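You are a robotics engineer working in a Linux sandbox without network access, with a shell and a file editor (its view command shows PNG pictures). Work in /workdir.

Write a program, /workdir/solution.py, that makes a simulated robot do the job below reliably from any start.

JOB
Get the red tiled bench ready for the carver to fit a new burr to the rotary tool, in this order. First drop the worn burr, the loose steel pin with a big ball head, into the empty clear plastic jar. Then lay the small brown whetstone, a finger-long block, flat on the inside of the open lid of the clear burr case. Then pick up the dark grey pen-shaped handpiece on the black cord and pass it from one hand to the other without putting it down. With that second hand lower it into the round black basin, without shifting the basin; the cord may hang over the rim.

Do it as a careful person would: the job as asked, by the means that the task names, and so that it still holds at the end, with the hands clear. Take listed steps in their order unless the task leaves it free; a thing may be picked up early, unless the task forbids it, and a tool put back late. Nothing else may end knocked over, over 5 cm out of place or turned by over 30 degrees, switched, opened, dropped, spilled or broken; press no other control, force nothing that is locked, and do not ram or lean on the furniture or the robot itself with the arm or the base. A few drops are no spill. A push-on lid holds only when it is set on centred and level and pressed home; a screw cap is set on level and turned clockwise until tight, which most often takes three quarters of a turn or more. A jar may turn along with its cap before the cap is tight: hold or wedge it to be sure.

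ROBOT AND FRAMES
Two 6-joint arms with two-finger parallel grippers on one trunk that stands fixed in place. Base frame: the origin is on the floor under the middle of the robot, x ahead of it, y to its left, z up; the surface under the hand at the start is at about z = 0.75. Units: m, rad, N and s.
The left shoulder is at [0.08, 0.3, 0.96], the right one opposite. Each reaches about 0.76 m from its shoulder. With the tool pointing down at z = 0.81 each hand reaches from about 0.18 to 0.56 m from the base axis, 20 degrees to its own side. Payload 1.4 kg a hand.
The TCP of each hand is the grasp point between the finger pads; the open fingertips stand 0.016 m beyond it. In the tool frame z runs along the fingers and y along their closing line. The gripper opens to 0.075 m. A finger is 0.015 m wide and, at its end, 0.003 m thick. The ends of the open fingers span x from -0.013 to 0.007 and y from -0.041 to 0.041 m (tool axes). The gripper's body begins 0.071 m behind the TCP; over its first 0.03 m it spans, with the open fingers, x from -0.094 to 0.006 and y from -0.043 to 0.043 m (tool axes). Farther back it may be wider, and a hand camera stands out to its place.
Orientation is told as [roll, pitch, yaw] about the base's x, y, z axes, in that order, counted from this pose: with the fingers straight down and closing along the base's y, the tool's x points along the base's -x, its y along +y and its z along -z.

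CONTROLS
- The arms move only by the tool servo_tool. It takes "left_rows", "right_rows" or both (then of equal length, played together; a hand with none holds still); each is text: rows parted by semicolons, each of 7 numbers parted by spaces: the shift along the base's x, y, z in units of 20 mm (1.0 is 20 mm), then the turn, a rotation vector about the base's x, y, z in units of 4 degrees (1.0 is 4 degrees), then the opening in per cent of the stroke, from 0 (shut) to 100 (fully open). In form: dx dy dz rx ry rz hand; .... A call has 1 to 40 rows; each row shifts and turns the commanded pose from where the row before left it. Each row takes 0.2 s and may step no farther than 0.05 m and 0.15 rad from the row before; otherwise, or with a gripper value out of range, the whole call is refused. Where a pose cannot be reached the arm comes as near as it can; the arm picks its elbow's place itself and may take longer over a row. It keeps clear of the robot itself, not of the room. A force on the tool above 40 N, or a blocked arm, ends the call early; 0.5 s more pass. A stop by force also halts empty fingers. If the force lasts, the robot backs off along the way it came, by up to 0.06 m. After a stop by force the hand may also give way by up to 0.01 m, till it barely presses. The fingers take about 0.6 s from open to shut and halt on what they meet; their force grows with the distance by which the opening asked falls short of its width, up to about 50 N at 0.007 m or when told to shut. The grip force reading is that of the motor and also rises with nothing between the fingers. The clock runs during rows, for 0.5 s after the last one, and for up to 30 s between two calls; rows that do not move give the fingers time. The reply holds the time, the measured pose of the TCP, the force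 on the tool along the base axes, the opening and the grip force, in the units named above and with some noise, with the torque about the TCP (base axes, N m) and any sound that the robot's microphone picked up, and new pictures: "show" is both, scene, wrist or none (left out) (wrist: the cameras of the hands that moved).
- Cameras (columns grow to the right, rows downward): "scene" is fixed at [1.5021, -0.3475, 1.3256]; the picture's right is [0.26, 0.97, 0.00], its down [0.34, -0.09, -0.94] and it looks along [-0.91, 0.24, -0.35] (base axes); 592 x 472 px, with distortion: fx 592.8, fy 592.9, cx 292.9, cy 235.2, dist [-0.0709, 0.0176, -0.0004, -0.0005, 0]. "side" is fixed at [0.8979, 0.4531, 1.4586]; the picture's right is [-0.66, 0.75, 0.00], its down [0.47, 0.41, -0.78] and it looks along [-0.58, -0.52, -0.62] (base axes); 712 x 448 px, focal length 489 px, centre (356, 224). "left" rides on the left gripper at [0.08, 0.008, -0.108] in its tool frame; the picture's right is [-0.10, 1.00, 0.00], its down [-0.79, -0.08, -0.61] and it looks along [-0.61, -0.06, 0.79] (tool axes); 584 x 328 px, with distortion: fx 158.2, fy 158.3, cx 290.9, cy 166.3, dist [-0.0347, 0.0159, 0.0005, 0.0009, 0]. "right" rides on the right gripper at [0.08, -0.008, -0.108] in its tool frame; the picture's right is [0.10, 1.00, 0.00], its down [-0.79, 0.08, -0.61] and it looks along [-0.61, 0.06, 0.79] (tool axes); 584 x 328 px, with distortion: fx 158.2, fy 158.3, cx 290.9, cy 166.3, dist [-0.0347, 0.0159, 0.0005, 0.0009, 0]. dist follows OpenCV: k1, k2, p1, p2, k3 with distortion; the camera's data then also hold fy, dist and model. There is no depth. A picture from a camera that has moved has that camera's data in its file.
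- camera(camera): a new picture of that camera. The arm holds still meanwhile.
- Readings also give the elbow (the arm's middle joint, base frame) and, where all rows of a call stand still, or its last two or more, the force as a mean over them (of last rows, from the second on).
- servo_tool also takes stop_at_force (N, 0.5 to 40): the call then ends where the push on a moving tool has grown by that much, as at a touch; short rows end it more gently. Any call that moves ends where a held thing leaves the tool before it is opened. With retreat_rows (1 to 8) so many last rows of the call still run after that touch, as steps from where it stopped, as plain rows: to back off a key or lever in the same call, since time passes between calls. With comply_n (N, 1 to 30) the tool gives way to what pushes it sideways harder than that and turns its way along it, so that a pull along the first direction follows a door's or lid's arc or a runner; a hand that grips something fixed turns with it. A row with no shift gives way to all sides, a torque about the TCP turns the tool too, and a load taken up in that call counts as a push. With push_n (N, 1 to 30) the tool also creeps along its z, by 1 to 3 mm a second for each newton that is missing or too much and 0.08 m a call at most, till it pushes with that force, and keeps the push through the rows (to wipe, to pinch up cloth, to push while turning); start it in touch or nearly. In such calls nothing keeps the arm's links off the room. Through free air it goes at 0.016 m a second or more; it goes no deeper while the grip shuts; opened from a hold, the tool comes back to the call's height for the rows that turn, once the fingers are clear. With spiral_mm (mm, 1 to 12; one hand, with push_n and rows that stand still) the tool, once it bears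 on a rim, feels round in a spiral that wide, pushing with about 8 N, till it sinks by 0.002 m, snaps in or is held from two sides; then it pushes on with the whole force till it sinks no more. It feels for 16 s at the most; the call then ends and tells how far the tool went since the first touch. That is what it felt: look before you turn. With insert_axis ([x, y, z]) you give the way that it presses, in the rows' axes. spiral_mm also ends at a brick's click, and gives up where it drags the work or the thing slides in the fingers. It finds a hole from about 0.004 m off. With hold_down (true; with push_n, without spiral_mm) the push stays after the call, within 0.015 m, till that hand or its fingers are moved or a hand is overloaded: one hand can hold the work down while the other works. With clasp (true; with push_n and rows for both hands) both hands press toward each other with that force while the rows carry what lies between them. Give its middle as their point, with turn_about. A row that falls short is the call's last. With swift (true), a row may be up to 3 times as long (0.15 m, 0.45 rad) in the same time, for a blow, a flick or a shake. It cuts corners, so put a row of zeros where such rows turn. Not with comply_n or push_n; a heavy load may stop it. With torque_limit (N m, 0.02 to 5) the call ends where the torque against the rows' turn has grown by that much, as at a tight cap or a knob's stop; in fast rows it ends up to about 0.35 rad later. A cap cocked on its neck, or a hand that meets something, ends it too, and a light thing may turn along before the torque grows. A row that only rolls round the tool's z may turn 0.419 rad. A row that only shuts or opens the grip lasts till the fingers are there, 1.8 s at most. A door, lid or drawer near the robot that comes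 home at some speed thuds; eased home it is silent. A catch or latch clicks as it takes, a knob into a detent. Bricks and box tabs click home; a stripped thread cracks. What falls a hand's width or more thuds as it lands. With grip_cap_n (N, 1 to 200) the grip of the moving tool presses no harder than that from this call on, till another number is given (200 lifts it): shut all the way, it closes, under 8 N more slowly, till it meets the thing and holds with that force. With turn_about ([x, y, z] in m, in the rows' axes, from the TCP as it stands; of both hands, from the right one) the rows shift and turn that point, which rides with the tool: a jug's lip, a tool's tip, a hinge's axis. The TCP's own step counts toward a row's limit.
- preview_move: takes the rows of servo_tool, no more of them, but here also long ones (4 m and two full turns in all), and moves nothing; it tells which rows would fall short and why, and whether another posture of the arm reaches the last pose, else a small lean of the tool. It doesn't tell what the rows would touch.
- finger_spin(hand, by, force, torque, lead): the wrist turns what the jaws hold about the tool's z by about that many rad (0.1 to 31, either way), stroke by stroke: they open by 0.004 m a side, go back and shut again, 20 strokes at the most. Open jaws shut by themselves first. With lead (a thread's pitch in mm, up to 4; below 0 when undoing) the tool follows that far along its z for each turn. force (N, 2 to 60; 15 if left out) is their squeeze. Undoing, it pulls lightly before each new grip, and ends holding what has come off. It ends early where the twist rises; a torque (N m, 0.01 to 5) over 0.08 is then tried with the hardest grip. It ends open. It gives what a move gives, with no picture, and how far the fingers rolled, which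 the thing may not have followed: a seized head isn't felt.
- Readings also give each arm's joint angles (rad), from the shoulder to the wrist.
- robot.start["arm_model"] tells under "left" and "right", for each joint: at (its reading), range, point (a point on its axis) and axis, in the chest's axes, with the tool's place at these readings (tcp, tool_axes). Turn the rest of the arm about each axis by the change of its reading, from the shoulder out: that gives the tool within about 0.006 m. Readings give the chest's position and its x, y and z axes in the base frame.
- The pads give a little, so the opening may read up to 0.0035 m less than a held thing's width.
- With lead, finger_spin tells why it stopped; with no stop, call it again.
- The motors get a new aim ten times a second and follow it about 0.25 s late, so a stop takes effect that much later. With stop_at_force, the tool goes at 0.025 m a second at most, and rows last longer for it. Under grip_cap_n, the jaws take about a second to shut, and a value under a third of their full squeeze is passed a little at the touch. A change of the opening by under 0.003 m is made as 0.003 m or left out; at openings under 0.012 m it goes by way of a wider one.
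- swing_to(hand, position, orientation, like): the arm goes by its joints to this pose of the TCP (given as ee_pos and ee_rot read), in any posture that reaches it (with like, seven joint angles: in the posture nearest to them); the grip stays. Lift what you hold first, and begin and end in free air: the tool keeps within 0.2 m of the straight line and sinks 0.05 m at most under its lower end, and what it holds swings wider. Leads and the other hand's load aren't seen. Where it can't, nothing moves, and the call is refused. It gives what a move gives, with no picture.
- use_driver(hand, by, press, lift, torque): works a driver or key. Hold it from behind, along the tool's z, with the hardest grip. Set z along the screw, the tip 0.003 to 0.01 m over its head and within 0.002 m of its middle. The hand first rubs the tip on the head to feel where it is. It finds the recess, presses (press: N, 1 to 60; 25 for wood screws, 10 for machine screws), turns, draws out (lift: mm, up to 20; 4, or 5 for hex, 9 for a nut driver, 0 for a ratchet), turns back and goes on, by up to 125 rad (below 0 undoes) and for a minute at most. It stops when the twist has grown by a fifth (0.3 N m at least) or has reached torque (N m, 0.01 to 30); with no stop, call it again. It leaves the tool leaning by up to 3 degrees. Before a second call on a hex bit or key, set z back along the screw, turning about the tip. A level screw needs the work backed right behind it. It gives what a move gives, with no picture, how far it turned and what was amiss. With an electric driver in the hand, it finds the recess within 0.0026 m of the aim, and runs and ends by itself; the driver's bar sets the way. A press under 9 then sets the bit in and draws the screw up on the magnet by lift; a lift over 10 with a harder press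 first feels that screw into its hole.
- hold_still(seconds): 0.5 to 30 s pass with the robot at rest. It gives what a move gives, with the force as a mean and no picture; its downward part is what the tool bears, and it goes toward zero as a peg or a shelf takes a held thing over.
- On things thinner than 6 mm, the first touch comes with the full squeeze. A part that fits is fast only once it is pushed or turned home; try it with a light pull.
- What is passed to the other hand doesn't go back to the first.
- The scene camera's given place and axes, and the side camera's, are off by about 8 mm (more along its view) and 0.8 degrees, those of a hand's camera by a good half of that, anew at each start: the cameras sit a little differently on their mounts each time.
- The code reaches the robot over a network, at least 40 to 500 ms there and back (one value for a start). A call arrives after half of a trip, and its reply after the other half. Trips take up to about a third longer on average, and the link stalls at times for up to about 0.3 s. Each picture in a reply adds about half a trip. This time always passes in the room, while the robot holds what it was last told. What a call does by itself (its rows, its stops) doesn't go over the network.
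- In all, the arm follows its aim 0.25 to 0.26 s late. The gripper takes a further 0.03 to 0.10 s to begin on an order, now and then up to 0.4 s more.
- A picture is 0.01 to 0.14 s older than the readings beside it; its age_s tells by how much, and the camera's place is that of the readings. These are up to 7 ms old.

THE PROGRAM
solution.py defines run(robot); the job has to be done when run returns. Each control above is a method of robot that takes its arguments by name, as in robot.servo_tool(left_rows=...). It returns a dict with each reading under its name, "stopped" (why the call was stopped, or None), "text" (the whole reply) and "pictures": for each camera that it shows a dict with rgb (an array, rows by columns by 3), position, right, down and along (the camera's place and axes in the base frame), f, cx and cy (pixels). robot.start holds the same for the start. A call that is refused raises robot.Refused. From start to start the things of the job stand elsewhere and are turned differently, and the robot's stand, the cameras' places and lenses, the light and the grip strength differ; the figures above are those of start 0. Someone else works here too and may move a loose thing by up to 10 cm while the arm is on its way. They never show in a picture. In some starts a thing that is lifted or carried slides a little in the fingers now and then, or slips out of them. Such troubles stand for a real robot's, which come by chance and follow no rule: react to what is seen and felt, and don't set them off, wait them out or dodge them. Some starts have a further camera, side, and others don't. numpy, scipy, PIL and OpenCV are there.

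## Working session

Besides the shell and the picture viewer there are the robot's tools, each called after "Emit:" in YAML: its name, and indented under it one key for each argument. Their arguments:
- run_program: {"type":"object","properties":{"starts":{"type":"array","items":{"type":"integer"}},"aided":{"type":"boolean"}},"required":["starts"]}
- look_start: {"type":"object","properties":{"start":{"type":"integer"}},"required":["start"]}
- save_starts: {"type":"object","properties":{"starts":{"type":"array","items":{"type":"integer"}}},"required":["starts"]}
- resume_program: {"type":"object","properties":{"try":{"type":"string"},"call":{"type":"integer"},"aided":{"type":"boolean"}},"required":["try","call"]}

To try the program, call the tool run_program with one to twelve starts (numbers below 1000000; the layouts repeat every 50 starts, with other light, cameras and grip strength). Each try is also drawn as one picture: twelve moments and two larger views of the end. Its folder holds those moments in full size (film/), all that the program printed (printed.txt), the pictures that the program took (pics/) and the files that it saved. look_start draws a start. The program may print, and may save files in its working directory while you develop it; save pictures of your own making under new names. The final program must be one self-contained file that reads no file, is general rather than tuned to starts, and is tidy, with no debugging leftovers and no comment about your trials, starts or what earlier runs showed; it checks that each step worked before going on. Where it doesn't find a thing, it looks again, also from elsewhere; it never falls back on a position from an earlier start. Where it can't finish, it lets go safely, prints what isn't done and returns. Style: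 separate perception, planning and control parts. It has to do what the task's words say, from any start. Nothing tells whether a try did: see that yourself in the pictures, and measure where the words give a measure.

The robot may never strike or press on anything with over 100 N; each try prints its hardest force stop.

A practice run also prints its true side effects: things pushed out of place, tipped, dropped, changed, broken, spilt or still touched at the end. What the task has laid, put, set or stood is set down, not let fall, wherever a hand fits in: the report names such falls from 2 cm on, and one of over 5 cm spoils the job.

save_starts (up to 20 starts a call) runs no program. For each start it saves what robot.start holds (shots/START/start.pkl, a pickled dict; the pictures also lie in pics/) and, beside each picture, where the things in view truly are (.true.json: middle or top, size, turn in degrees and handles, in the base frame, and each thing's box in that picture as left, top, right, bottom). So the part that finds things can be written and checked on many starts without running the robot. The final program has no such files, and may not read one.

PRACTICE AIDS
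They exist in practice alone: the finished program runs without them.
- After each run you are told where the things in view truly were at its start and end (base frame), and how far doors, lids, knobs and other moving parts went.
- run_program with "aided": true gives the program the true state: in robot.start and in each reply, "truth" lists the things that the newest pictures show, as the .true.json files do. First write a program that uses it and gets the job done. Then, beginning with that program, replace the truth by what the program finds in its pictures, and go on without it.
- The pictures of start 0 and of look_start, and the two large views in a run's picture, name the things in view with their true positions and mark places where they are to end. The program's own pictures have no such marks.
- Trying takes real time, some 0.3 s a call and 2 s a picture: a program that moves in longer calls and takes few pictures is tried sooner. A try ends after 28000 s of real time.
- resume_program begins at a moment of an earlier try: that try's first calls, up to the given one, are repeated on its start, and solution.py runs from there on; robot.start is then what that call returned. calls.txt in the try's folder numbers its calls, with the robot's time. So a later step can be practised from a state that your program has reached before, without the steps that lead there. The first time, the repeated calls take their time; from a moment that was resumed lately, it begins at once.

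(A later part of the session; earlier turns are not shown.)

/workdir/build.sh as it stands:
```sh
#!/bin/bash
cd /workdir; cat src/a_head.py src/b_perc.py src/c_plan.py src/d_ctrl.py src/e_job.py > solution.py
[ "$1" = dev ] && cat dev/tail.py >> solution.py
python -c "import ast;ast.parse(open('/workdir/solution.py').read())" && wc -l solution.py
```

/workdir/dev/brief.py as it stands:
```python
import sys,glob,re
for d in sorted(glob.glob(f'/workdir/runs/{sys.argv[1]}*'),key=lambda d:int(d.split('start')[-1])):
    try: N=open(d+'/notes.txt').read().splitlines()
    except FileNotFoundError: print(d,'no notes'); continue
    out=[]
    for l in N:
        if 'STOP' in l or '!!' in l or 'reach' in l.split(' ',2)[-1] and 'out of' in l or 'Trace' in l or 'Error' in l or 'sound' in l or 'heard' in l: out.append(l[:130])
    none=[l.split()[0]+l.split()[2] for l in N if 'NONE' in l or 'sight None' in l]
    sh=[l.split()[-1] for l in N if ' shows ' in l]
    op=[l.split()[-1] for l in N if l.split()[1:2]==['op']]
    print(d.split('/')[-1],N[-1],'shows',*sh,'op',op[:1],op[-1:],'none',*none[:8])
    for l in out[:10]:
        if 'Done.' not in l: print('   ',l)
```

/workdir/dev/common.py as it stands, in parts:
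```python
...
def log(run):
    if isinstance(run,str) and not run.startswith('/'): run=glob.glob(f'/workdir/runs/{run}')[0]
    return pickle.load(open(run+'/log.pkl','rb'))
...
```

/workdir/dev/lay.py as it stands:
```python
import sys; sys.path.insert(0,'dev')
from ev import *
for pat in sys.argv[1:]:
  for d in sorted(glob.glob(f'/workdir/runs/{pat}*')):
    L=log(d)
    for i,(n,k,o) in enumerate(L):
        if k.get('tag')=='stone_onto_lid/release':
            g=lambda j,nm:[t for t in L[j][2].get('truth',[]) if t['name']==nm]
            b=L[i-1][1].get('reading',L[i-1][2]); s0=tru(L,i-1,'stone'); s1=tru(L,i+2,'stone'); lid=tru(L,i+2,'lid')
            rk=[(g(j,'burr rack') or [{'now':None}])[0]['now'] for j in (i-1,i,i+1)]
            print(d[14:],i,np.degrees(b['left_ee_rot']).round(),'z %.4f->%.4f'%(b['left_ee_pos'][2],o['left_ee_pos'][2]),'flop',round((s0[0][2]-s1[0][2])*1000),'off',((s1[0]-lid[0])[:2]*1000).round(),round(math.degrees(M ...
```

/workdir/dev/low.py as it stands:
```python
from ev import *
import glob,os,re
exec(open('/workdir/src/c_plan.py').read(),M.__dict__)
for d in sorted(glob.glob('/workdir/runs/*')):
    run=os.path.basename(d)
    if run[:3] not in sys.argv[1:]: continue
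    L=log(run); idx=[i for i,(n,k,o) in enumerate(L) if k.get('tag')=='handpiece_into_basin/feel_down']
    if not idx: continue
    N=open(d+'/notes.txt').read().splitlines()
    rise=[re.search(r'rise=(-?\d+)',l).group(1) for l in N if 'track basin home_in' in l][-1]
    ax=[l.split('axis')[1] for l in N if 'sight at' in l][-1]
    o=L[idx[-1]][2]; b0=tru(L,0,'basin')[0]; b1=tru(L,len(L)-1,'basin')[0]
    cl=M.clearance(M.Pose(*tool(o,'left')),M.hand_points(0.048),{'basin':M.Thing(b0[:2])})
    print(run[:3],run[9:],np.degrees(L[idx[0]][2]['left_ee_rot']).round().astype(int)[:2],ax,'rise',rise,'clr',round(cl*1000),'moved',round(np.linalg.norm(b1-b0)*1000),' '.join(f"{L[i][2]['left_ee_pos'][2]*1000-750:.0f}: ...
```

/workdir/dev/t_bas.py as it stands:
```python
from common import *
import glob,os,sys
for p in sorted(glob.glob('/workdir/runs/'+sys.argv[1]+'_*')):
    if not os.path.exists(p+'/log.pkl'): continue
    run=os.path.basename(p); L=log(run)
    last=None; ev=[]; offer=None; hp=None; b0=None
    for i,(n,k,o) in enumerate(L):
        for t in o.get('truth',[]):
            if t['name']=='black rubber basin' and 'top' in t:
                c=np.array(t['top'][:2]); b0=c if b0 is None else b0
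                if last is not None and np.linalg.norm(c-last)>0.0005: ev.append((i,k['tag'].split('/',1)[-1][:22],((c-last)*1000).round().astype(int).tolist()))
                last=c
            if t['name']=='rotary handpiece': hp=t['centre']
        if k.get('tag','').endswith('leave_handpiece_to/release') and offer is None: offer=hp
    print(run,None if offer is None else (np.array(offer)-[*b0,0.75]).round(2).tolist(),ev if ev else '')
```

```bash
cd /workdir/dev; python brief.py 023 | cut -c1-150 | grep -v STOP; python low.py 023 | cut -c1-70; python hh.py 023| cut -c1-75; python lay.py 023| cut -c1-120; sed -e "s/black rubber basin/plastic jar/" -e "s/print(run,.*/print(run,ev) if ev else 0/" t_bas.py > t_jar.py; python t_jar.py '023' | cut -c1-200
```

```text
023_start101 time 322.5 calls 162 shows 0.83 False:0.35 True:0.97 0.99 op ['0.028'] ['0.0255'] none
023_start109 time 269.6 calls 163 shows 1.0 False:0.33 True:0.96 1.0 op ['0.028'] ['0.0255'] none
023_start113 time 238.3 calls 158 shows 1.0 False:0.42 True:0.95 0.99 op ['0.0281'] ['0.0257'] none
023_start114 time 293.9 calls 166 shows 1.0 False:0.38 True:0.99 1.0 op ['0.0279'] ['0.0252'] none
023_start116 time 285.7 calls 162 shows 1.0 False:0.32 True:0.94 0.99 op ['0.0282'] ['0.0256'] none 123None
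023_start118 time 376.1 calls 236 shows 1.0 False:0.34 False:0.33 False:0.35 True:0.92 1.0 op ['0.0283'] ['0.0255'] none
    83 !! Setback in laying the whetstone on the lid: the left arm stopped: stopped in row 9 (left hand): the held thing left the tool
    119 !! Setback in laying the whetstone on the lid: the left arm stopped: stopped in row 6 (left hand): the held thing left the too
023_start121 time 257.1 calls 153 shows 1.0 False:0.35 True:0.92 0.99 op ['0.028'] ['0.0257'] none 58stone
023_start123 time 269.1 calls 163 shows 1.0 False:0.35 True:0.95 1.0 op ['0.0283'] ['0.0255'] none
023_start125 time 246.0 calls 154 shows 1.0 False:0.33 True:0.94 0.99 op ['0.028'] ['0.0255'] none
023_start128 time 258.6 calls 169 shows 1.0 False:0.18 True:0.90 0.99 op ['0.0282'] ['0.0257'] none
023_start129 time 307.3 calls 161 shows 1.0 False:0.39 True:0.98 1.0 op ['0.0281'] ['0.0255'] none
023_start133 time 300.6 calls 156 shows 1.0 False:0.33 True:0.96 0.99 op ['0.0281'] ['0.0258'] none
023 101 [  0 -34]  [ 0. 11.] rise 3 clr 24 moved 0 47:1 44:0 41:-0 39:
023 109 [ -1 -35]  [ 0. 12.] rise -1 clr 17 moved 0 46:-1 41:-1 39:-0 
023 113 [  0 -32]  [1. 9.] rise 9 clr 27 moved 0 53:-1 49:-0 48:0 46:0
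023 114 [  0 -29]  [4. 7.] rise -2 clr 26 moved 0 39:-0 37:1 35:1 34:1
023 116 [  0 -35]  [-0. 11.] rise 2 clr 19 moved 0 46:0 43:1 40:2 38:0
023 118 [  0 -34]  [-0. 10.] rise 4 clr 25 moved 0 48:-1 43:-1 40:-1 3
023 121 [  0 -32]  [2. 9.] rise 8 clr 30 moved 0 53:-0 50:-0 48:1 44:-
023 123 [  0 -33]  [0. 9.] rise 1 clr 28 moved 0 43:-1 37:-1 33:-1 33:
023 125 [  0 -34]  [ 0. 10.] rise 4 clr 24 moved 0 47:-0 46:-0 43:0 40
023 128 [  0 -34]  [ 1. 11.] rise 16 clr 25 moved 0 63:-1 61:1 58:-1 5
023 129 [  0 -32]  [0. 9.] rise 5 clr 29 moved 0 49:-1 47:-0 44:0 41:-
023 133 [  0 -32]  [0. 9.] rise 5 clr 28 moved 0 47:1 44:1 41:0 38:0 3
023_start101 pushed [ 0. -0.  0.] close [ 0. -0. -0.] gap 19 [-33. -31. -19
023_start109 pushed [ 0.  0. -0.] close [ 0.  0. -1.] gap 12 [-30. -31. -16
023_start113 pushed [ 0. -0. -0.] close [0. 0. 0.] gap 34 [-50.  31. -34.] 
023_start114 pushed [ 0. -0.  0.] close [-0. -0.  1.] gap 29 [-43. -31. -28
023_start116 pushed [ 0. -0. -0.] close [ 0.  0. -1.] gap 26 [-36. -31. -22
023_start118 pushed [0. 0. 0.] close [0. 0. 0.] gap 20 [-28. -31. -13.] [  
023_start121 pushed [0. 0. 0.] close [0. 0. 0.] gap 31 [-30. -31. -16.] [  
023_start123 pushed [ 0.  0. -0.] close [-0.  0. -0.] gap 13 [-30. -31. -16
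023_start125 pushed [ 0. -0. -0.] close [0. 0. 0.] gap 36 [-43. -31. -28.] 
023_start128 pushed [ 0. -0. -0.] close [-0. -0.  0.] gap 24 [-28. -31. -13
023_start129 pushed [0. 0. 0.] close [ 0.  0. -0.] gap 34 [-43. -31. -28.] 
023_start133 pushed [ 0. -0.  0.] close [ 0. -1.  0.] gap 32 [-30. -31. -16
023_start101 93 [  1. -12. -86.] z 0.7702->0.7705 flop 0 off [-2.  3.] 2 [38.7, 38.6, 38.6] F 3.5
023_start109 93 [  1. -20. -86.] z 0.7701->0.7707 flop 1 off [-2.  2.] 4 [38.7, 38.6, 38.6] F 2.4
023_start113 90 [  0.  -8. -94.] z 0.7716->0.7719 flop 1 off [-3. -1.] -1 [38.7, 38.6, 38.6] F 4.4
023_start114 90 [  0.   0. -89.] z 0.7703->0.7702 flop 1 off [0. 4.] 3 [38.7, 38.2, 38.1] F 2.5
023_start116 91 [  1.  -0. -90.] z 0.7709->0.7715 flop 0 off [-1.  1.] 0 [38.6, 38.6, 38.6] F 5.0
023_start118 168 [  0. -12. -87.] z 0.7733->0.7743 flop 0 off [-3.  1.] 2 [38.6, 38.6, 38.6] F 4.9
023_start121 91 [  8.  -4. -94.] z 0.7736->0.7740 flop 1 off [-2. -1.] -2 [38.6, 38.2, 38.1] F 4.0
023_start123 96 [  0. -16. -88.] z 0.7701->0.7707 flop 0 off [-2.  2.] 2 [38.7, 38.6, 38.6] F 2.7
023_start125 88 [  0. -12. -92.] z 0.7708->0.7715 flop 0 off [-4. -2.] -1 [38.7, 38.6, 38.6] F 3.0
023_start128 99 [ -0. -12. -97.] z 0.7779->0.7750 flop 1 off [-2. -4.] -5 [38.6, 37.5, 37.5] F 2.4
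023_start129 94 [  1. -12. -89.] z 0.7817->0.7823 flop 0 off [ 0. -8.] 1 [38.6, 38.6, 38.6] F 4.0
023_start133 95 [  1.   0. -85.] z 0.7691->0.7693 flop 0 off [-4.  3.] 3 [38.7, 38.6, 38.6] F 4.2
023_start109 [(47, 'release', [-1, 0])]
023_start114 [(47, 'release', [-1, 0])]
023_start118 [(199, 'pass_handpiece', [-4, -1])]
023_start129 [(54, 'release', [-1, 0])]
```

```bash
cd /workdir/dev; python t_jar.py '0[12][1-8]' | grep -v "^[^ ]* \[([0-9]*, 'release', \[-*[01], -*[01]\])\]$" | cut -c1-220; python - <<'E'
from common import *
L=log('023_start118')
for i in range(196,203):
    n,k,o=L[i]; T={t['name']:t for t in o.get('truth',[]) if 'top' not in t}
    print(i,k['tag'][-25:],o.get('right_ee_pos'),np.degrees(o.get('right_ee_rot',[0,0,0])).round(),T.get('plastic jar',{}).get('centre'))
E
grep -B3 -A6 '^58 track' ../runs/023_start121/notes.txt | cut -c1-130; grep 'search stone' ../runs/023_start121/notes.txt;  grep sight ../runs/023_start116/notes.txt
```

```text
012_start19 [(117, 'pass_handpiece', [-1, 0]), (118, 'pass_handpiece', [-1, -1])]
013_start24 [(43, 'release', [-1, 0]), (118, 'pass_handpiece', [-1, 0])]
014_start32 [(52, 'pass_handpiece', [-2, -1]), (53, 'pass_handpiece', [-1, 0])]
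015_start26 [(144, 'pass_handpiece', [-5, -2])]
018_start17 [(178, 'pass_handpiece', [-1, 0])]
022_start12 [(164, 'pass_handpiece', [-1, -1]), (171, 'pass_handpiece', [-1, 0])]
023_start118 [(199, 'pass_handpiece', [-4, -1])]
196 handpiece_into_basin/pick [0.6238, -0.162, 0.7686] [ -0. -31.  -2.] [0.55, -0.3, 0.797]
197 basin/pick/look_past_load None [0. 0. 0.] [0.55, -0.3, 0.797]
198 into_basin/pass_handpiece [0.6229, -0.1637, 0.8453] [ -1. -30.  -2.] [0.55, -0.3, 0.797]
199 into_basin/pass_handpiece [0.4741, -0.1302, 0.9061] [ 64. -14. -32.] [0.546, -0.301, 0.797]
200 into_basin/pass_handpiece [0.4695, -0.1297, 0.8903] [ 67. -15. -30.] [0.546, -0.301, 0.797]
201 into_basin/pass_handpiece [0.4664, -0.1308, 0.8785] [ 66. -14. -29.] [0.546, -0.301, 0.797]
202 ece/reach_for/sight_offer [0.4665, -0.1308, 0.878] [ 66. -14. -29.] [0.546, -0.301, 0.797]
53 track lid find/spot [0.519 0.277] -3 s=0.97 rise=0 err=[ 6. -3.] -3
54 shows lid [-19.  27.] 34 False:0.35
56 track stone pick/find/spot [0.327 0.096] 60 s=0.98 rise=0 err=[ -2. -14.] -1
58 track stone pick/home_in NONE
60 track stone pick/home_in/find/spot [0.366 0.052] 49 s=0.93 rise=0 err=[  1. -15.] -2
62 track stone pick/home_in [0.363 0.049] 48 s=0.89 rise=0 err=[ -2. -18.] -3
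75 slid stone [ 3. -0. 16.] by -3.1 op 0.0278
77 slid stone [ 3. -0. 16.] by -0.3 op 0.0275
77 track lid home_in/look_past_load [0.514 0.275] -4 s=0.87 rise=0 err=[ 1. -5.] -4
80 slid stone [ 4. -0. 16.] by -0.5 op 0.0275
20 search stone [0.332 0.102] 60 s=0.98 rise=0 err=[ 3. -8.] -1
123 sight None
126 sight at [ 2. 16. 84.] moved [ 3. -9.  1.] axis [-0. 11.]
129 sight at [-2.  2. 36.] moved [ 1. -0.  2.] axis [0. 9.]
131 sight at [-2. -1. -3.] moved [ 2. -0. -1.] axis [-0. 11.]
```

```bash
cd /workdir && ./build.sh && wc -l solution.py && awk 'length>120' solution.py | head && grep -n -i -E "development|debug|truth|start [0-9]|trial|open\(|pickle|imwrite|\.save" solution.py | head -20; python3 -m pyflakes solution.py 2>&1 | head; python3 -c "import ast;ast.parse(open('solution.py').read())"
```

```text
1463 solution.py
1463 solution.py
python3.13: No module named pyflakes
```

```bash
cd /workdir && sed -n 1,520p solution.py
```

```text
"""Readies the carver's bench: the worn burr into the jar, the whetstone onto the case's lid, and the
handpiece from one hand to the other and into the basin.

Everything is found with the hand cameras, and looked at again from close by before it is touched.
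"""
import copy
import math
from dataclasses import dataclass, replace

import cv2
import numpy as np
from scipy.optimize import least_squares
from scipy.spatial.transform import Rotation

# Sizes of the things (m).
BENCH_Z = 0.75
SAFE_Z = BENCH_Z + 0.14
BURR_LENGTH, BURR_SHANK, BURR_BALL = 0.052, 0.003, 0.007
JAR_RADIUS, JAR_HEIGHT = 0.04, 0.094
STONE_LENGTH, STONE_WIDTH, STONE_HEIGHT = 0.078, 0.028, 0.014
LID_LENGTH, LID_WIDTH, LID_FLOOR, LID_WALL = 0.116, 0.074, 0.004, 0.01
RACK_START, RACK_HEIGHT = 0.055, 0.04
PEN_LENGTH, PEN_RADIUS, PEN_RING = 0.156, 0.0135, 0.018
PEN_PROFILE = ([-0.067, -0.01, -0.004], [0.0072, 0.0128, PEN_RADIUS])
BASIN_RADIUS, BASIN_HEIGHT, BASIN_FLOOR, BASIN_FLOOR_RADIUS, BASIN_MOUTH_RADIUS = 0.113, 0.072, 0.004, 0.082, 0.102
BOTTLE_RADIUS, BOTTLE_HEIGHT = 0.018, 0.098

# What the things take up: radius and height, or the span along their x, half their width, and height.
ROUND_BULK = {"jar": (JAR_RADIUS, JAR_HEIGHT), "basin": (BASIN_RADIUS, BASIN_HEIGHT),
              "bottle": (BOTTLE_RADIUS, BOTTLE_HEIGHT)}
OBLONG_BULK = {"burr": (-BURR_LENGTH / 2, BURR_LENGTH / 2, BURR_BALL / 2, BURR_BALL),
               "stone": (-STONE_LENGTH / 2, STONE_LENGTH / 2, STONE_WIDTH / 2, STONE_HEIGHT),
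               "handpiece": (-PEN_LENGTH / 2, PEN_LENGTH / 2, PEN_RADIUS, 2 * PEN_RADIUS),
               "lid": (RACK_START, 1.5 * LID_WIDTH, LID_LENGTH / 2, RACK_HEIGHT),
               "shoulder beam": (-0.08, 0.17, 0.43, 0.11)}

# The hand (m, tool frame).
STROKE = 0.075
TIP = 0.016
FINGER_DEPTH = [-0.07, -0.062, -0.045, -0.02, 0.0, TIP]
FINGER_FRONT = [-0.098, -0.098, -0.062, -0.034, -0.016, -0.008]
FINGER_THICKNESS = [0.026, 0.026, 0.022, 0.013, 0.006, 0.003]
FINGER_BACK = 0.007

DOWN = np.diag([-1.0, 1.0, -1.0])
AHEAD, LEFT, UP = np.eye(3)


class Setback(Exception):
    """An attempt at a step has failed; the step may be tried again."""


# ----------------------------------------------------------------------------------------------
# Geometry
# ----------------------------------------------------------------------------------------------

def turn(vector):
    return Rotation.from_rotvec(vector).as_matrix()


def turn_vector(matrix):
    return Rotation.from_matrix(matrix).as_rotvec()


def unit(vector):
    return vector / np.linalg.norm(vector)


def heading(yaw):
    return np.array([math.cos(yaw), math.sin(yaw), 0.0])


def circle(count):
    return np.array([heading(2 * math.pi * k / count) for k in range(count)])


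def wrapped(angle, period=2 * math.pi):
    return (angle + period / 2) % period - period / 2


def at_height(xy, z):
    return np.array([xy[0], xy[1], z])


def box_corners(xs, ys, zs):
    return np.array([(x, y, z) for x in xs for y in ys for z in zs])


def slant(yaw=0.0, pitch=0.0, roll=0.0):
    """Axes whose x is raised by pitch, which are then rolled about the level x and turned by yaw."""
    return turn(yaw * UP) @ turn(roll * AHEAD) @ turn(-pitch * LEFT)


def attitude(yaw=0.0, pitch=0.0, roll=0.0):
    """Tool axes: the fingers swing ahead by pitch, then leftward by roll, and all turns by yaw."""
    return slant(yaw, pitch, roll) @ DOWN


def axes_along(x, rough_z):
    """Axes with the given x, whose z comes as near as it can to rough_z."""
    y = unit(np.cross(rough_z, x))
    return np.column_stack([x, y, np.cross(x, y)])


def lean_and_yaw(axes):
    """Splits tool axes into the shortest turn from straight down and the yaw that goes before it."""
    normal = np.cross(-UP, axes[:, 2])
    size = np.linalg.norm(normal)
    lean = normal / size * math.atan2(size, -axes[2, 2]) if size > 1e-9 else np.zeros(3)
    upright = turn(-lean) @ axes
    return lean, math.atan2(-upright[1, 0], -upright[0, 0])


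@dataclass
class Pose:
    position: np.ndarray
    axes: np.ndarray

    def to_base(self, points):
        return np.asarray(points) @ self.axes.T + self.position

    def to_local(self, points):
        return (np.asarray(points) - self.position) @ self.axes

    def __matmul__(self, local):
        """Where a pose is that is given in this one's frame."""
        return Pose(self.to_base(local.position), self.axes @ local.axes)

    @property
    def inverse(self):
        return Pose(-self.position @ self.axes, self.axes.T)

    def shifted(self, shift):
        return Pose(self.position + shift, self.axes)

    def moved(self, local_shift):
        return self.shifted(self.axes @ local_shift)

    def backed_off(self, distance):
        return self.moved(-distance * UP)

    def raised_to(self, height):
        return self.shifted(max(0.0, height - self.position[2]) * UP)

    def towards(self, other, share):
        """The tool's pose part way to another; the yaw never passes through the wrist's blind side."""
        (lean0, yaw0), (lean1, yaw1) = lean_and_yaw(self.axes), lean_and_yaw(other.axes)
        axes = turn(lean0 + share * (lean1 - lean0)) @ attitude(yaw0 + share * (yaw1 - yaw0))
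        return Pose(self.position + share * (other.position - self.position), axes)


BENCH = Pose(BENCH_Z * UP, np.eye(3))


@dataclass
class Thing:
    """A thing on a plane: its middle (x, y), the way its x points, how well it matched, and how far
    above the plane it seems to stand."""
    xy: np.ndarray
    yaw: float = 0.0
    score: float = 0.0
    rise: float = 0.0

    def on(self, plane=BENCH):
        """The frame at the middle of its foot."""
        return plane @ Pose(at_height(self.xy, self.rise), slant(self.yaw))

    def apart(self, other):
        return float(np.linalg.norm(self.xy - other.xy))


def finger_points(opening):
    """Points on the hull of each of the two fingers, in the tool frame."""
    depth = np.linspace(-0.07, TIP, 10)
    front = np.interp(depth, FINGER_DEPTH, FINGER_FRONT)
    thickness = np.interp(depth, FINGER_DEPTH, FINGER_THICKNESS)
    return [np.array([(x, side * (opening / 2 + y), z) for z, far, thick in zip(depth, front, thickness)
                      for x in np.linspace(far, FINGER_BACK, 2 + int(-far / 0.015)) for y in (0, thick)])
            for side in (-1, 1)]


def bulk_points(name):
    """Points on the hull of a thing, in its own frame."""
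    if name in ROUND_BULK:
        radius, height = ROUND_BULK[name]
        return np.vstack([radius * circle(16) + z * UP for z in (0, height)])
    back, front, half_width, height = OBLONG_BULK[name]
    return box_corners(np.linspace(back, front, 5), (-half_width, half_width), (0, height))


# ----------------------------------------------------------------------------------------------
# Perception
# ----------------------------------------------------------------------------------------------

class View:
    """A hand camera's picture, as channels in which things stand out from the red bench.

    pale is high where a pixel isn't red, whatever its brightness; dull also grows with darkness;
    brown is like dull but stays low in white glare; grey is like dull but linear, so that blur doesn't
    shift its edges; busy is high on fine texture.
    """

    def __init__(self, picture, pose, opening):
        self.picture, self.pose, self.opening = picture, pose, opening
        self.axes = np.column_stack([picture[key] for key in ("right", "down", "along")])
        self.position = np.array(picture["position"], float)
        smooth = cv2.GaussianBlur(picture["rgb"].astype(np.float32), (0, 0), 0.6)
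        red, green, blue = cv2.split(np.log(smooth + 10))
        pale = (green + blue) / 2 - red
        grain = np.abs(red - cv2.GaussianBlur(red, (0, 0), 1.5))
        self.channels = {"pale": pale, "dull": pale - 0.9 * red, "brown": np.minimum(pale, -0.45) - red,
                         "dark": -red, "bright": (green + blue) / 2, "yellow": green - blue,
                         "grey": smooth @ np.float32([-1.7, 0.5, 0.5]) / 200,
                         "busy": np.log(cv2.GaussianBlur(grain, (0, 0), 2.5) + 0.01)}

    def pixels(self, points):
        """Where points of the base frame show; far outside the picture for those out of its field."""
        local = (points - self.position) @ self.axes
        depth = np.maximum(local[..., 2], 0.3 * np.hypot(local[..., 0], local[..., 1]) + 1e-6)
        x, y = local[..., 0] / depth, local[..., 1] / depth
        k1, k2, p1, p2, k3 = self.picture.get("dist", [0.0] * 5)
        r2 = x * x + y * y
        gain = 1 + r2 * (k1 + r2 * (k2 + r2 * k3))
        column = self.picture["f"] * (x * gain + 2 * p1 * x * y + p2 * (r2 + 2 * x * x))
        row = self.picture.get("fy", self.picture["f"]) * (y * gain + p1 * (r2 + 2 * y * y) + 2 * p2 * x * y)
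        return np.stack([column + self.picture["cx"], row + self.picture["cy"]], -1)

    def sample(self, channel, points):
        """The channel at a 2-D array of points; NaN where nothing is seen."""
        return cv2.remap(self.channels[channel], self.pixels(points).astype(np.float32), None, cv2.INTER_LINEAR,
                         borderValue=math.nan)

    def blanked(self, mask):
        view = copy.copy(self)
        view.channels = {name: np.where(mask, np.float32(math.nan), values) for name, values in self.channels.items()}
        return view

    def without(self, *hulls):
        """The view with the convex hulls of some sets of points blanked out."""
        mask = np.zeros(self.picture["rgb"].shape[:2], np.uint8)
        for points in hulls:
            hull = cv2.convexHull(np.round(self.pixels(points)).astype(np.int32))
            cv2.fillConvexPoly(mask, hull, 1)
            cv2.polylines(mask, [hull], True, 1, 3)
        return self.blanked(mask)

    def without_black(self):
        red = self.picture["rgb"][..., 0].copy()
        return self.blanked(cv2.medianBlur(red, 11) < 0.27 * np.percentile(red, 75))

    def mounted(self, mount):
        """The view from where the camera really sits on the hand, with the hand blanked out."""
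        view = copy.copy(self)
        view.position = self.position + self.pose.axes @ mount
        body = box_corners((-0.094, 0.008), (-0.052, 0.052), (-0.13, -0.062))
        return view.without(*[self.pose.to_base(part) for part in (body, *finger_points(self.opening))])


def camera_mount(views):
    """How far a camera sits from its given place, in the tool frame, from where it sees the open fingers."""
    ticks = np.arange(-0.018, 0.0181, 0.0012)
    shifts = box_corners(ticks, ticks, ticks)
    contrasts = []
    for view in views:
        edges, normals = [], []
        for side in (-1, 1):
            face = side * (view.opening / 2 + 0.0007)
            for z in np.linspace(-0.02, 0.012, 6):
                edges += [(0.005, face + side * np.interp(z, FINGER_DEPTH, FINGER_THICKNESS), z),
                          (np.interp(z, FINGER_DEPTH, FINGER_FRONT), face, z)]
                normals += [(0, side, 0.6), (0, -side, 0)]
            edges += [(0.005, face + side * 0.001, TIP - 0.003)] * 2
            normals += [(0.8, 0, 0.6)] * 2
        inner, outer = (view.sample("dark", view.pose.to_base(edges + gap * np.array(normals) - shifts[:, None]))
                        for gap in (-0.0012, 0.0012))
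        contrasts.append(np.nan_to_num(inner - outer))
    fit = 2 * np.tanh(np.max(contrasts, axis=0) / 0.5).sum(axis=1) - ((shifts / 0.012) ** 2).sum(axis=1)
    weights = np.exp(fit - fit.max())
    return weights @ shifts / weights.sum()


@dataclass
class Edge:
    """A stretch of a thing's outline: the channel is higher at the inner points than at the outer ones.

    With several levels the channel's least value over them counts, which leaves an upright thing's footprint.
    A stretch that doesn't always show has a least_fit.
    """
    channel: str
    inner: np.ndarray
    outer: np.ndarray
    levels: tuple
    contrast: float
    bias: float = 0.0
    least_fit: float = -1.0


@dataclass
class Outline:
    """What a thing looks like from above, and how finely it is searched for.

    A fit of least_score counts where the thing is expected, one of sure_score anywhere.
    """
    edges: list
    step: float
    least_score: float
    sure_score: float = 1.0
    period: float = 0.0
    yaw_step: float = 0.0


def straight_edge(channel, start, end, inset, outset, levels, contrast, count=7):
    """An edge that runs anticlockwise round the thing."""
    points = np.linspace(start, end, count)
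    normal = unit(np.array([end[1] - start[1], start[0] - end[0]]))
    return Edge(channel, points - inset * normal, points + outset * normal, levels, contrast)


def round_edges(channel, inner, outer, levels, contrast):
    return [Edge(channel, inner * arc, outer * arc, levels, contrast) for arc in np.split(circle(36)[:, :2], 4)]


def mirrored(*points):
    return np.array([(x, side * y) for x, y in points for side in (-1, 1)])


def burr_outline():
    """A thin line that is brighter than the joints between the tiles, and that stops at both ends."""
    level, half = (BURR_SHANK,), BURR_LENGTH / 2 - 0.004
    edges = []
    for side in (-1, 1):
        line = (-side * half, 0), (side * half, 0)
        end = np.array([(side * (half - inset), 0) for inset in (0, 0.004, 0.008)])
        edges += [straight_edge("pale", *line, 0, 0.0055, level, 0.15),
                  replace(straight_edge("bright", *line, 0, 0.004, level, 0.15), least_fit=0.0),
                  Edge("bright", end, end + (side * 0.017, 0), level, 0.15)]
    return Outline(edges, 0.0015, 0.8, 0.86, math.pi, math.radians(6))


def burr_in_jar_outline():
    half, level = BURR_LENGTH / 2 - 0.006, (BURR_BALL,)
    edges = [straight_edge("bright", (-side * half, 0), (side * half, 0), 0, 0.005, level, 0.1) for side in (-1, 1)]
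    return Outline(edges, 0.0015, 0.7, 1.0, math.pi, math.radians(6))


def stone_outline(channel, levels, contrast):
    """The end toward the robot may lie at the bench's edge and merge with the floor."""
    x, y, gap = STONE_LENGTH / 2, STONE_WIDTH / 2, 0.0045
    sides = [((gap - x, -y), (x - gap, -y)), ((x - gap, y), (gap - x, y)),
             ((x, gap - y), (x, y - gap)), ((-x, y - gap), (-x, gap - y))]
    edges = [straight_edge(channel, *side, gap, gap, levels, contrast) for side in sides]
    edges[-1].least_fit = 0.55
    return Outline(edges, 0.003, 0.66, 0.72, math.pi, math.radians(7.5))


def held_stone_outline():
    """The end toward the camera, which the fingers don't hide."""
    x, y = STONE_LENGTH / 2, STONE_WIDTH / 2 - 0.005
    edges = [straight_edge(channel, (-x, y), (-x, -y), 0.003, 0.003, (0.0,), 0.7) for channel in ("dark", "dull")]
    return Outline(edges, 0.001, 0.4)


def lid_outline():
    """The lid's x points over the hinge to the tray, where the rack of burrs makes a fine texture."""
    x, y, gap = LID_WIDTH / 2, LID_LENGTH / 2, 0.005
    sides = [((-x, y - gap), (-x, gap - y)), ((gap - x, -y), (x + 0.02, -y)), ((x + 0.02, y), (gap - x, y))]
    edges = [straight_edge("pale", *side, gap, gap, (0.0, LID_WALL), 0.15) for side in sides]
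    rack = np.linspace((0.085, -0.035), (0.085, 0.035), 5)
    edges.append(Edge("busy", rack, rack - (0.09, 0), (LID_FLOOR,), 0.6))
    return Outline(edges, 0.004, 0.5, 0.66, 2 * math.pi, math.radians(6))


def handpiece_edges(last, contrast):
    """The nose's end, the bright ring behind the collet, and the flanks up to a station.

    The handpiece's x points from its nose to its cord.
    """
    level, nose = (PEN_RADIUS,), mirrored((-0.062, 0.004))
    collet = np.array([(PEN_RING - gap, y) for gap in (0.003, 0.008, 0.02) for y in np.linspace(-0.008, 0.008, 5)])
    edges = [Edge("dull", np.vstack([nose, nose]), mirrored((-0.073, 0.008), (-0.086, 0.003)), level, contrast, -0.15),
             Edge("dull", nose, mirrored((-0.04, 0.006)), level, 0.3, bias=0.6),
             Edge("dark", collet, collet * (0, 1) + (PEN_RING + 0.003, 0), (1.9 * PEN_RADIUS,), 0.2, least_fit=0.4)]
    for stations in np.split(np.linspace(-0.062, last, 12), 2):
        radii = np.interp(stations, *PEN_PROFILE)
        edges += [Edge("dull", np.column_stack([stations, side * (radii - 0.004)]),
                       np.column_stack([stations, side * (radii + 0.005)]), level, contrast) for side in (-1, 1)]
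    return edges


def handpiece_outline():
    tail = Edge("dull", mirrored((0.06, 0.003)), mirrored((0.1, 0.009)), (1.8 * PEN_RADIUS,), 0.3, least_fit=0.4)
    return Outline(handpiece_edges(0.066, 0.4) + [tail], 0.003, 0.64, 0.72, 2 * math.pi, math.radians(4))


def handpiece_front_outline():
    """In the air its ring is well lit, but a flank may merge with the dark hand that holds it."""
    nose, cone, ring, *flanks = handpiece_edges(0.0, 0.7)
    edges = [nose, cone, replace(ring, least_fit=-1.0)] + [replace(flank, least_fit=0.3) for flank in flanks]
    return Outline(edges, 0.002, 0.52, 1.0, 2 * math.pi, math.radians(4))


def handpiece_in_basin_outline():
    flanks = [[(0.015 + end * side * 0.04, -side * PEN_RADIUS) for end in (-1, 1)] for side in (-1, 1)]
    edges = [straight_edge("bright", *flank, 0.009, 0.008, (PEN_RADIUS,), 0.3) for flank in flanks]
    return Outline(edges, 0.003, 0.82, 1.0, math.pi, math.radians(6))


OUTLINES = {
    "basin": Outline(round_edges("dull", BASIN_RADIUS - 0.016, BASIN_RADIUS + 0.016, (BASIN_HEIGHT,), 0.6),
                     0.005, 0.5, 0.55),
    "lid": lid_outline(),
    "handpiece": handpiece_outline(),
    "jar": Outline(round_edges("pale", JAR_RADIUS - 0.013, JAR_RADIUS + 0.007, (0.0, JAR_HEIGHT), 0.2),
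                   0.003, 0.5, 0.6),
    "bottle": Outline(round_edges("yellow", 0.004, 0.03, (0.8 * BOTTLE_HEIGHT,), 0.8), 0.003, 0.6, 0.6),
    "stone": stone_outline("brown", (0.0, STONE_HEIGHT), 0.25),
    "burr": burr_outline(),
}
BURR_IN_JAR = burr_in_jar_outline()
LID_END = replace(OUTLINES["lid"], edges=OUTLINES["lid"].edges[2:3], least_score=0.75)
HANDPIECE_IN_BASIN = handpiece_in_basin_outline()
STONE_ON_LID = stone_outline("dark", (STONE_HEIGHT,), 0.12)
HELD_OUTLINES = {"burr": replace(OUTLINES["burr"], least_score=0.48), "stone": held_stone_outline()}
HANDPIECE_FRONT = handpiece_front_outline()
UNSEEN_FIT = 0.3


def outline_scores(view, outline, plane, xs, ys, yaws):
    """How well the outline fits at each yaw and each place of a square grid on the plane, 1 at best."""
    step = xs[1] - xs[0]
    margin = math.ceil(max(np.linalg.norm([*edge.inner, *edge.outer], axis=1).max() for edge in outline.edges) / step)
    ticks = [values[0] + step * np.arange(-margin, len(values) + margin) for values in (xs, ys)]
    ground = plane.to_base(np.concatenate(np.meshgrid(*ticks, [0.0], indexing="ij"), -1))
    plans = {(channel, levels): np.min([view.sample(channel, ground + z * plane.axes[:, 2]) for z in levels], axis=0)
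             for channel, levels in {(edge.channel, edge.levels) for edge in outline.edges}}
    scores = []
    for yaw in yaws:
        rotation = slant(yaw)[:2, :2]
        fits = []
        for edge in outline.edges:
            inner, outer = (np.array([plans[edge.channel, edge.levels][i:i + len(xs), j:j + len(ys)]
                                      for i, j in np.round(points @ rotation.T / step).astype(int) + margin])
                            for points in (edge.inner, edge.outer))
            contrast = np.tanh((inner - outer + edge.bias) / edge.contrast)
            fits.append(np.maximum(np.nan_to_num(contrast, nan=UNSEEN_FIT).mean(axis=0), edge.least_fit))
        scores.append(0.75 * np.mean(fits, axis=0) + 0.25 * np.min(fits, axis=0))
    return np.array(scores)


def locate(view, outline, around, span, yaw_doubt=math.pi, plane=BENCH):
    """The best fit of an outline on the plane, within span (along x and y) and yaw_doubt of a guess."""
    yaw, yaw_doubt = (around.yaw, yaw_doubt) if yaw_doubt < outline.period / 2 else (0.0, outline.period / 2)
    yaws = yaw + np.linspace(-yaw_doubt, yaw_doubt, 1 + 2 * math.ceil(yaw_doubt / (outline.yaw_step or 1)))
    xs, ys = (middle + outline.step * np.arange(-count, count + 1)
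              for middle, count in zip(around.xy, np.ceil(np.ones(2) * span / outline.step)))
    scores = outline_scores(view, outline, plane, xs, ys, yaws)
    k, i, j = np.unravel_index(scores.argmax(), scores.shape)
    ticks = outline.step * np.linspace(-3, 3, 19)
    xs, ys = xs[i] + ticks, ys[j] + ticks
    yaws = np.unique(yaws[k] + min(outline.yaw_step, yaw_doubt) * np.linspace(-1.5, 1.5, 9))
    scores = outline_scores(view, outline, plane, xs, ys, yaws)
    weights = np.exp((scores - scores.max()) / 0.025)
    weights /= weights.sum()
    return Thing(np.array([weights.sum((0, 2)) @ xs, weights.sum((0, 1)) @ ys]),
                 wrapped(weights.sum((1, 2)) @ yaws), float(scores.max()))


def shows(view, outline, frame, span, yaw_doubt):
    """Whether the outline fits about where the frame is."""
    return locate(view, outline, Thing(np.zeros(2)), span, yaw_doubt, frame).score >= outline.least_score


def fit_size(view, outline, thing, stiffness):
    """Refines a fit by letting the bench seem nearer or farther, as it does when the hand's tilt is read wrongly."""
    rises = np.linspace(-0.025, 0.025, 7)
    fits = [locate(view, outline, thing, 0.03, outline.yaw_step, BENCH.shifted(rise * UP)) for rise in rises]
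    scores = np.array([fit.score for fit in fits]) - stiffness * rises ** 2
    weights = np.exp((scores - scores.max()) / 0.025)
    return Thing(weights @ [fit.xy for fit in fits] / weights.sum(), fits[scores.argmax()].yaw, scores.max())


def fit_contour(view, channel, guess, points, normals, doubt, reaches):
    """Lays a flat contour on the picture's edges, where the channel drops along its outward normals.

    doubt tells how far the guess of its frame may be off, along and about its axes. Returns the frame and
    the share of the points that lie on an edge.
    """
    steps = np.linspace(-1, 1, 61)

    def moved(change):
        return guess @ Pose((change * doubt)[:3], turn((change * doubt)[3:]))

    def misses(change):
        return strength * ((view.pixels(moved(change).to_base(points)) - found) * across).sum(axis=1)

    best = np.zeros(6)
    for reach in reaches:
        frame = moved(best)
        spokes = frame.to_base(points[:, None] + reach * steps[:, None] * normals[:, None])
        profile = view.sample(channel, spokes)
        drop = np.nan_to_num(profile[:, :-10] - profile[:, 10:])
        found = view.pixels(spokes[np.arange(len(points)), 5 + (drop * (1 - 0.5 * steps[5:-5] ** 2)).argmax(axis=1)])
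        strength = np.clip(drop.max(axis=1) / 0.2, 0, 1) * np.isfinite(profile[:, 15:-15]).all(axis=1)
        tangent = view.pixels(frame.to_base(points + 0.001 * np.cross(UP, normals))) - view.pixels(spokes[:, 30])
        across = tangent[:, ::-1] * (1, -1) / (np.linalg.norm(tangent, axis=1, keepdims=True) + 1e-9)
        best = least_squares(lambda change: np.append(np.arcsinh(misses(change) / 0.7), change), best).x
    return moved(best), np.mean((strength > 0.5) & (np.abs(misses(best)) < 1.5))


def fit_rim(view, name, thing):
    """Places the jar or the basin in space by the circle of its rim.

    From above the basin, the slope that its wide rim seems to have is the hand's misread tilt, and is taken out.
    """
    radius, height = ROUND_BULK[name]
    channel, reaches = ("pale", (0.012, 0.008, 0.006)) if name == "jar" else ("dull", (0.03, 0.02, 0.012))
    guess = thing.on().shifted(height * UP)
    normals = circle(60)
    if name == "basin":
        wall_shows = ((view.position - guess.to_base(radius * normals)) * (normals - 0.35 * UP)).sum(axis=1) > 0
```

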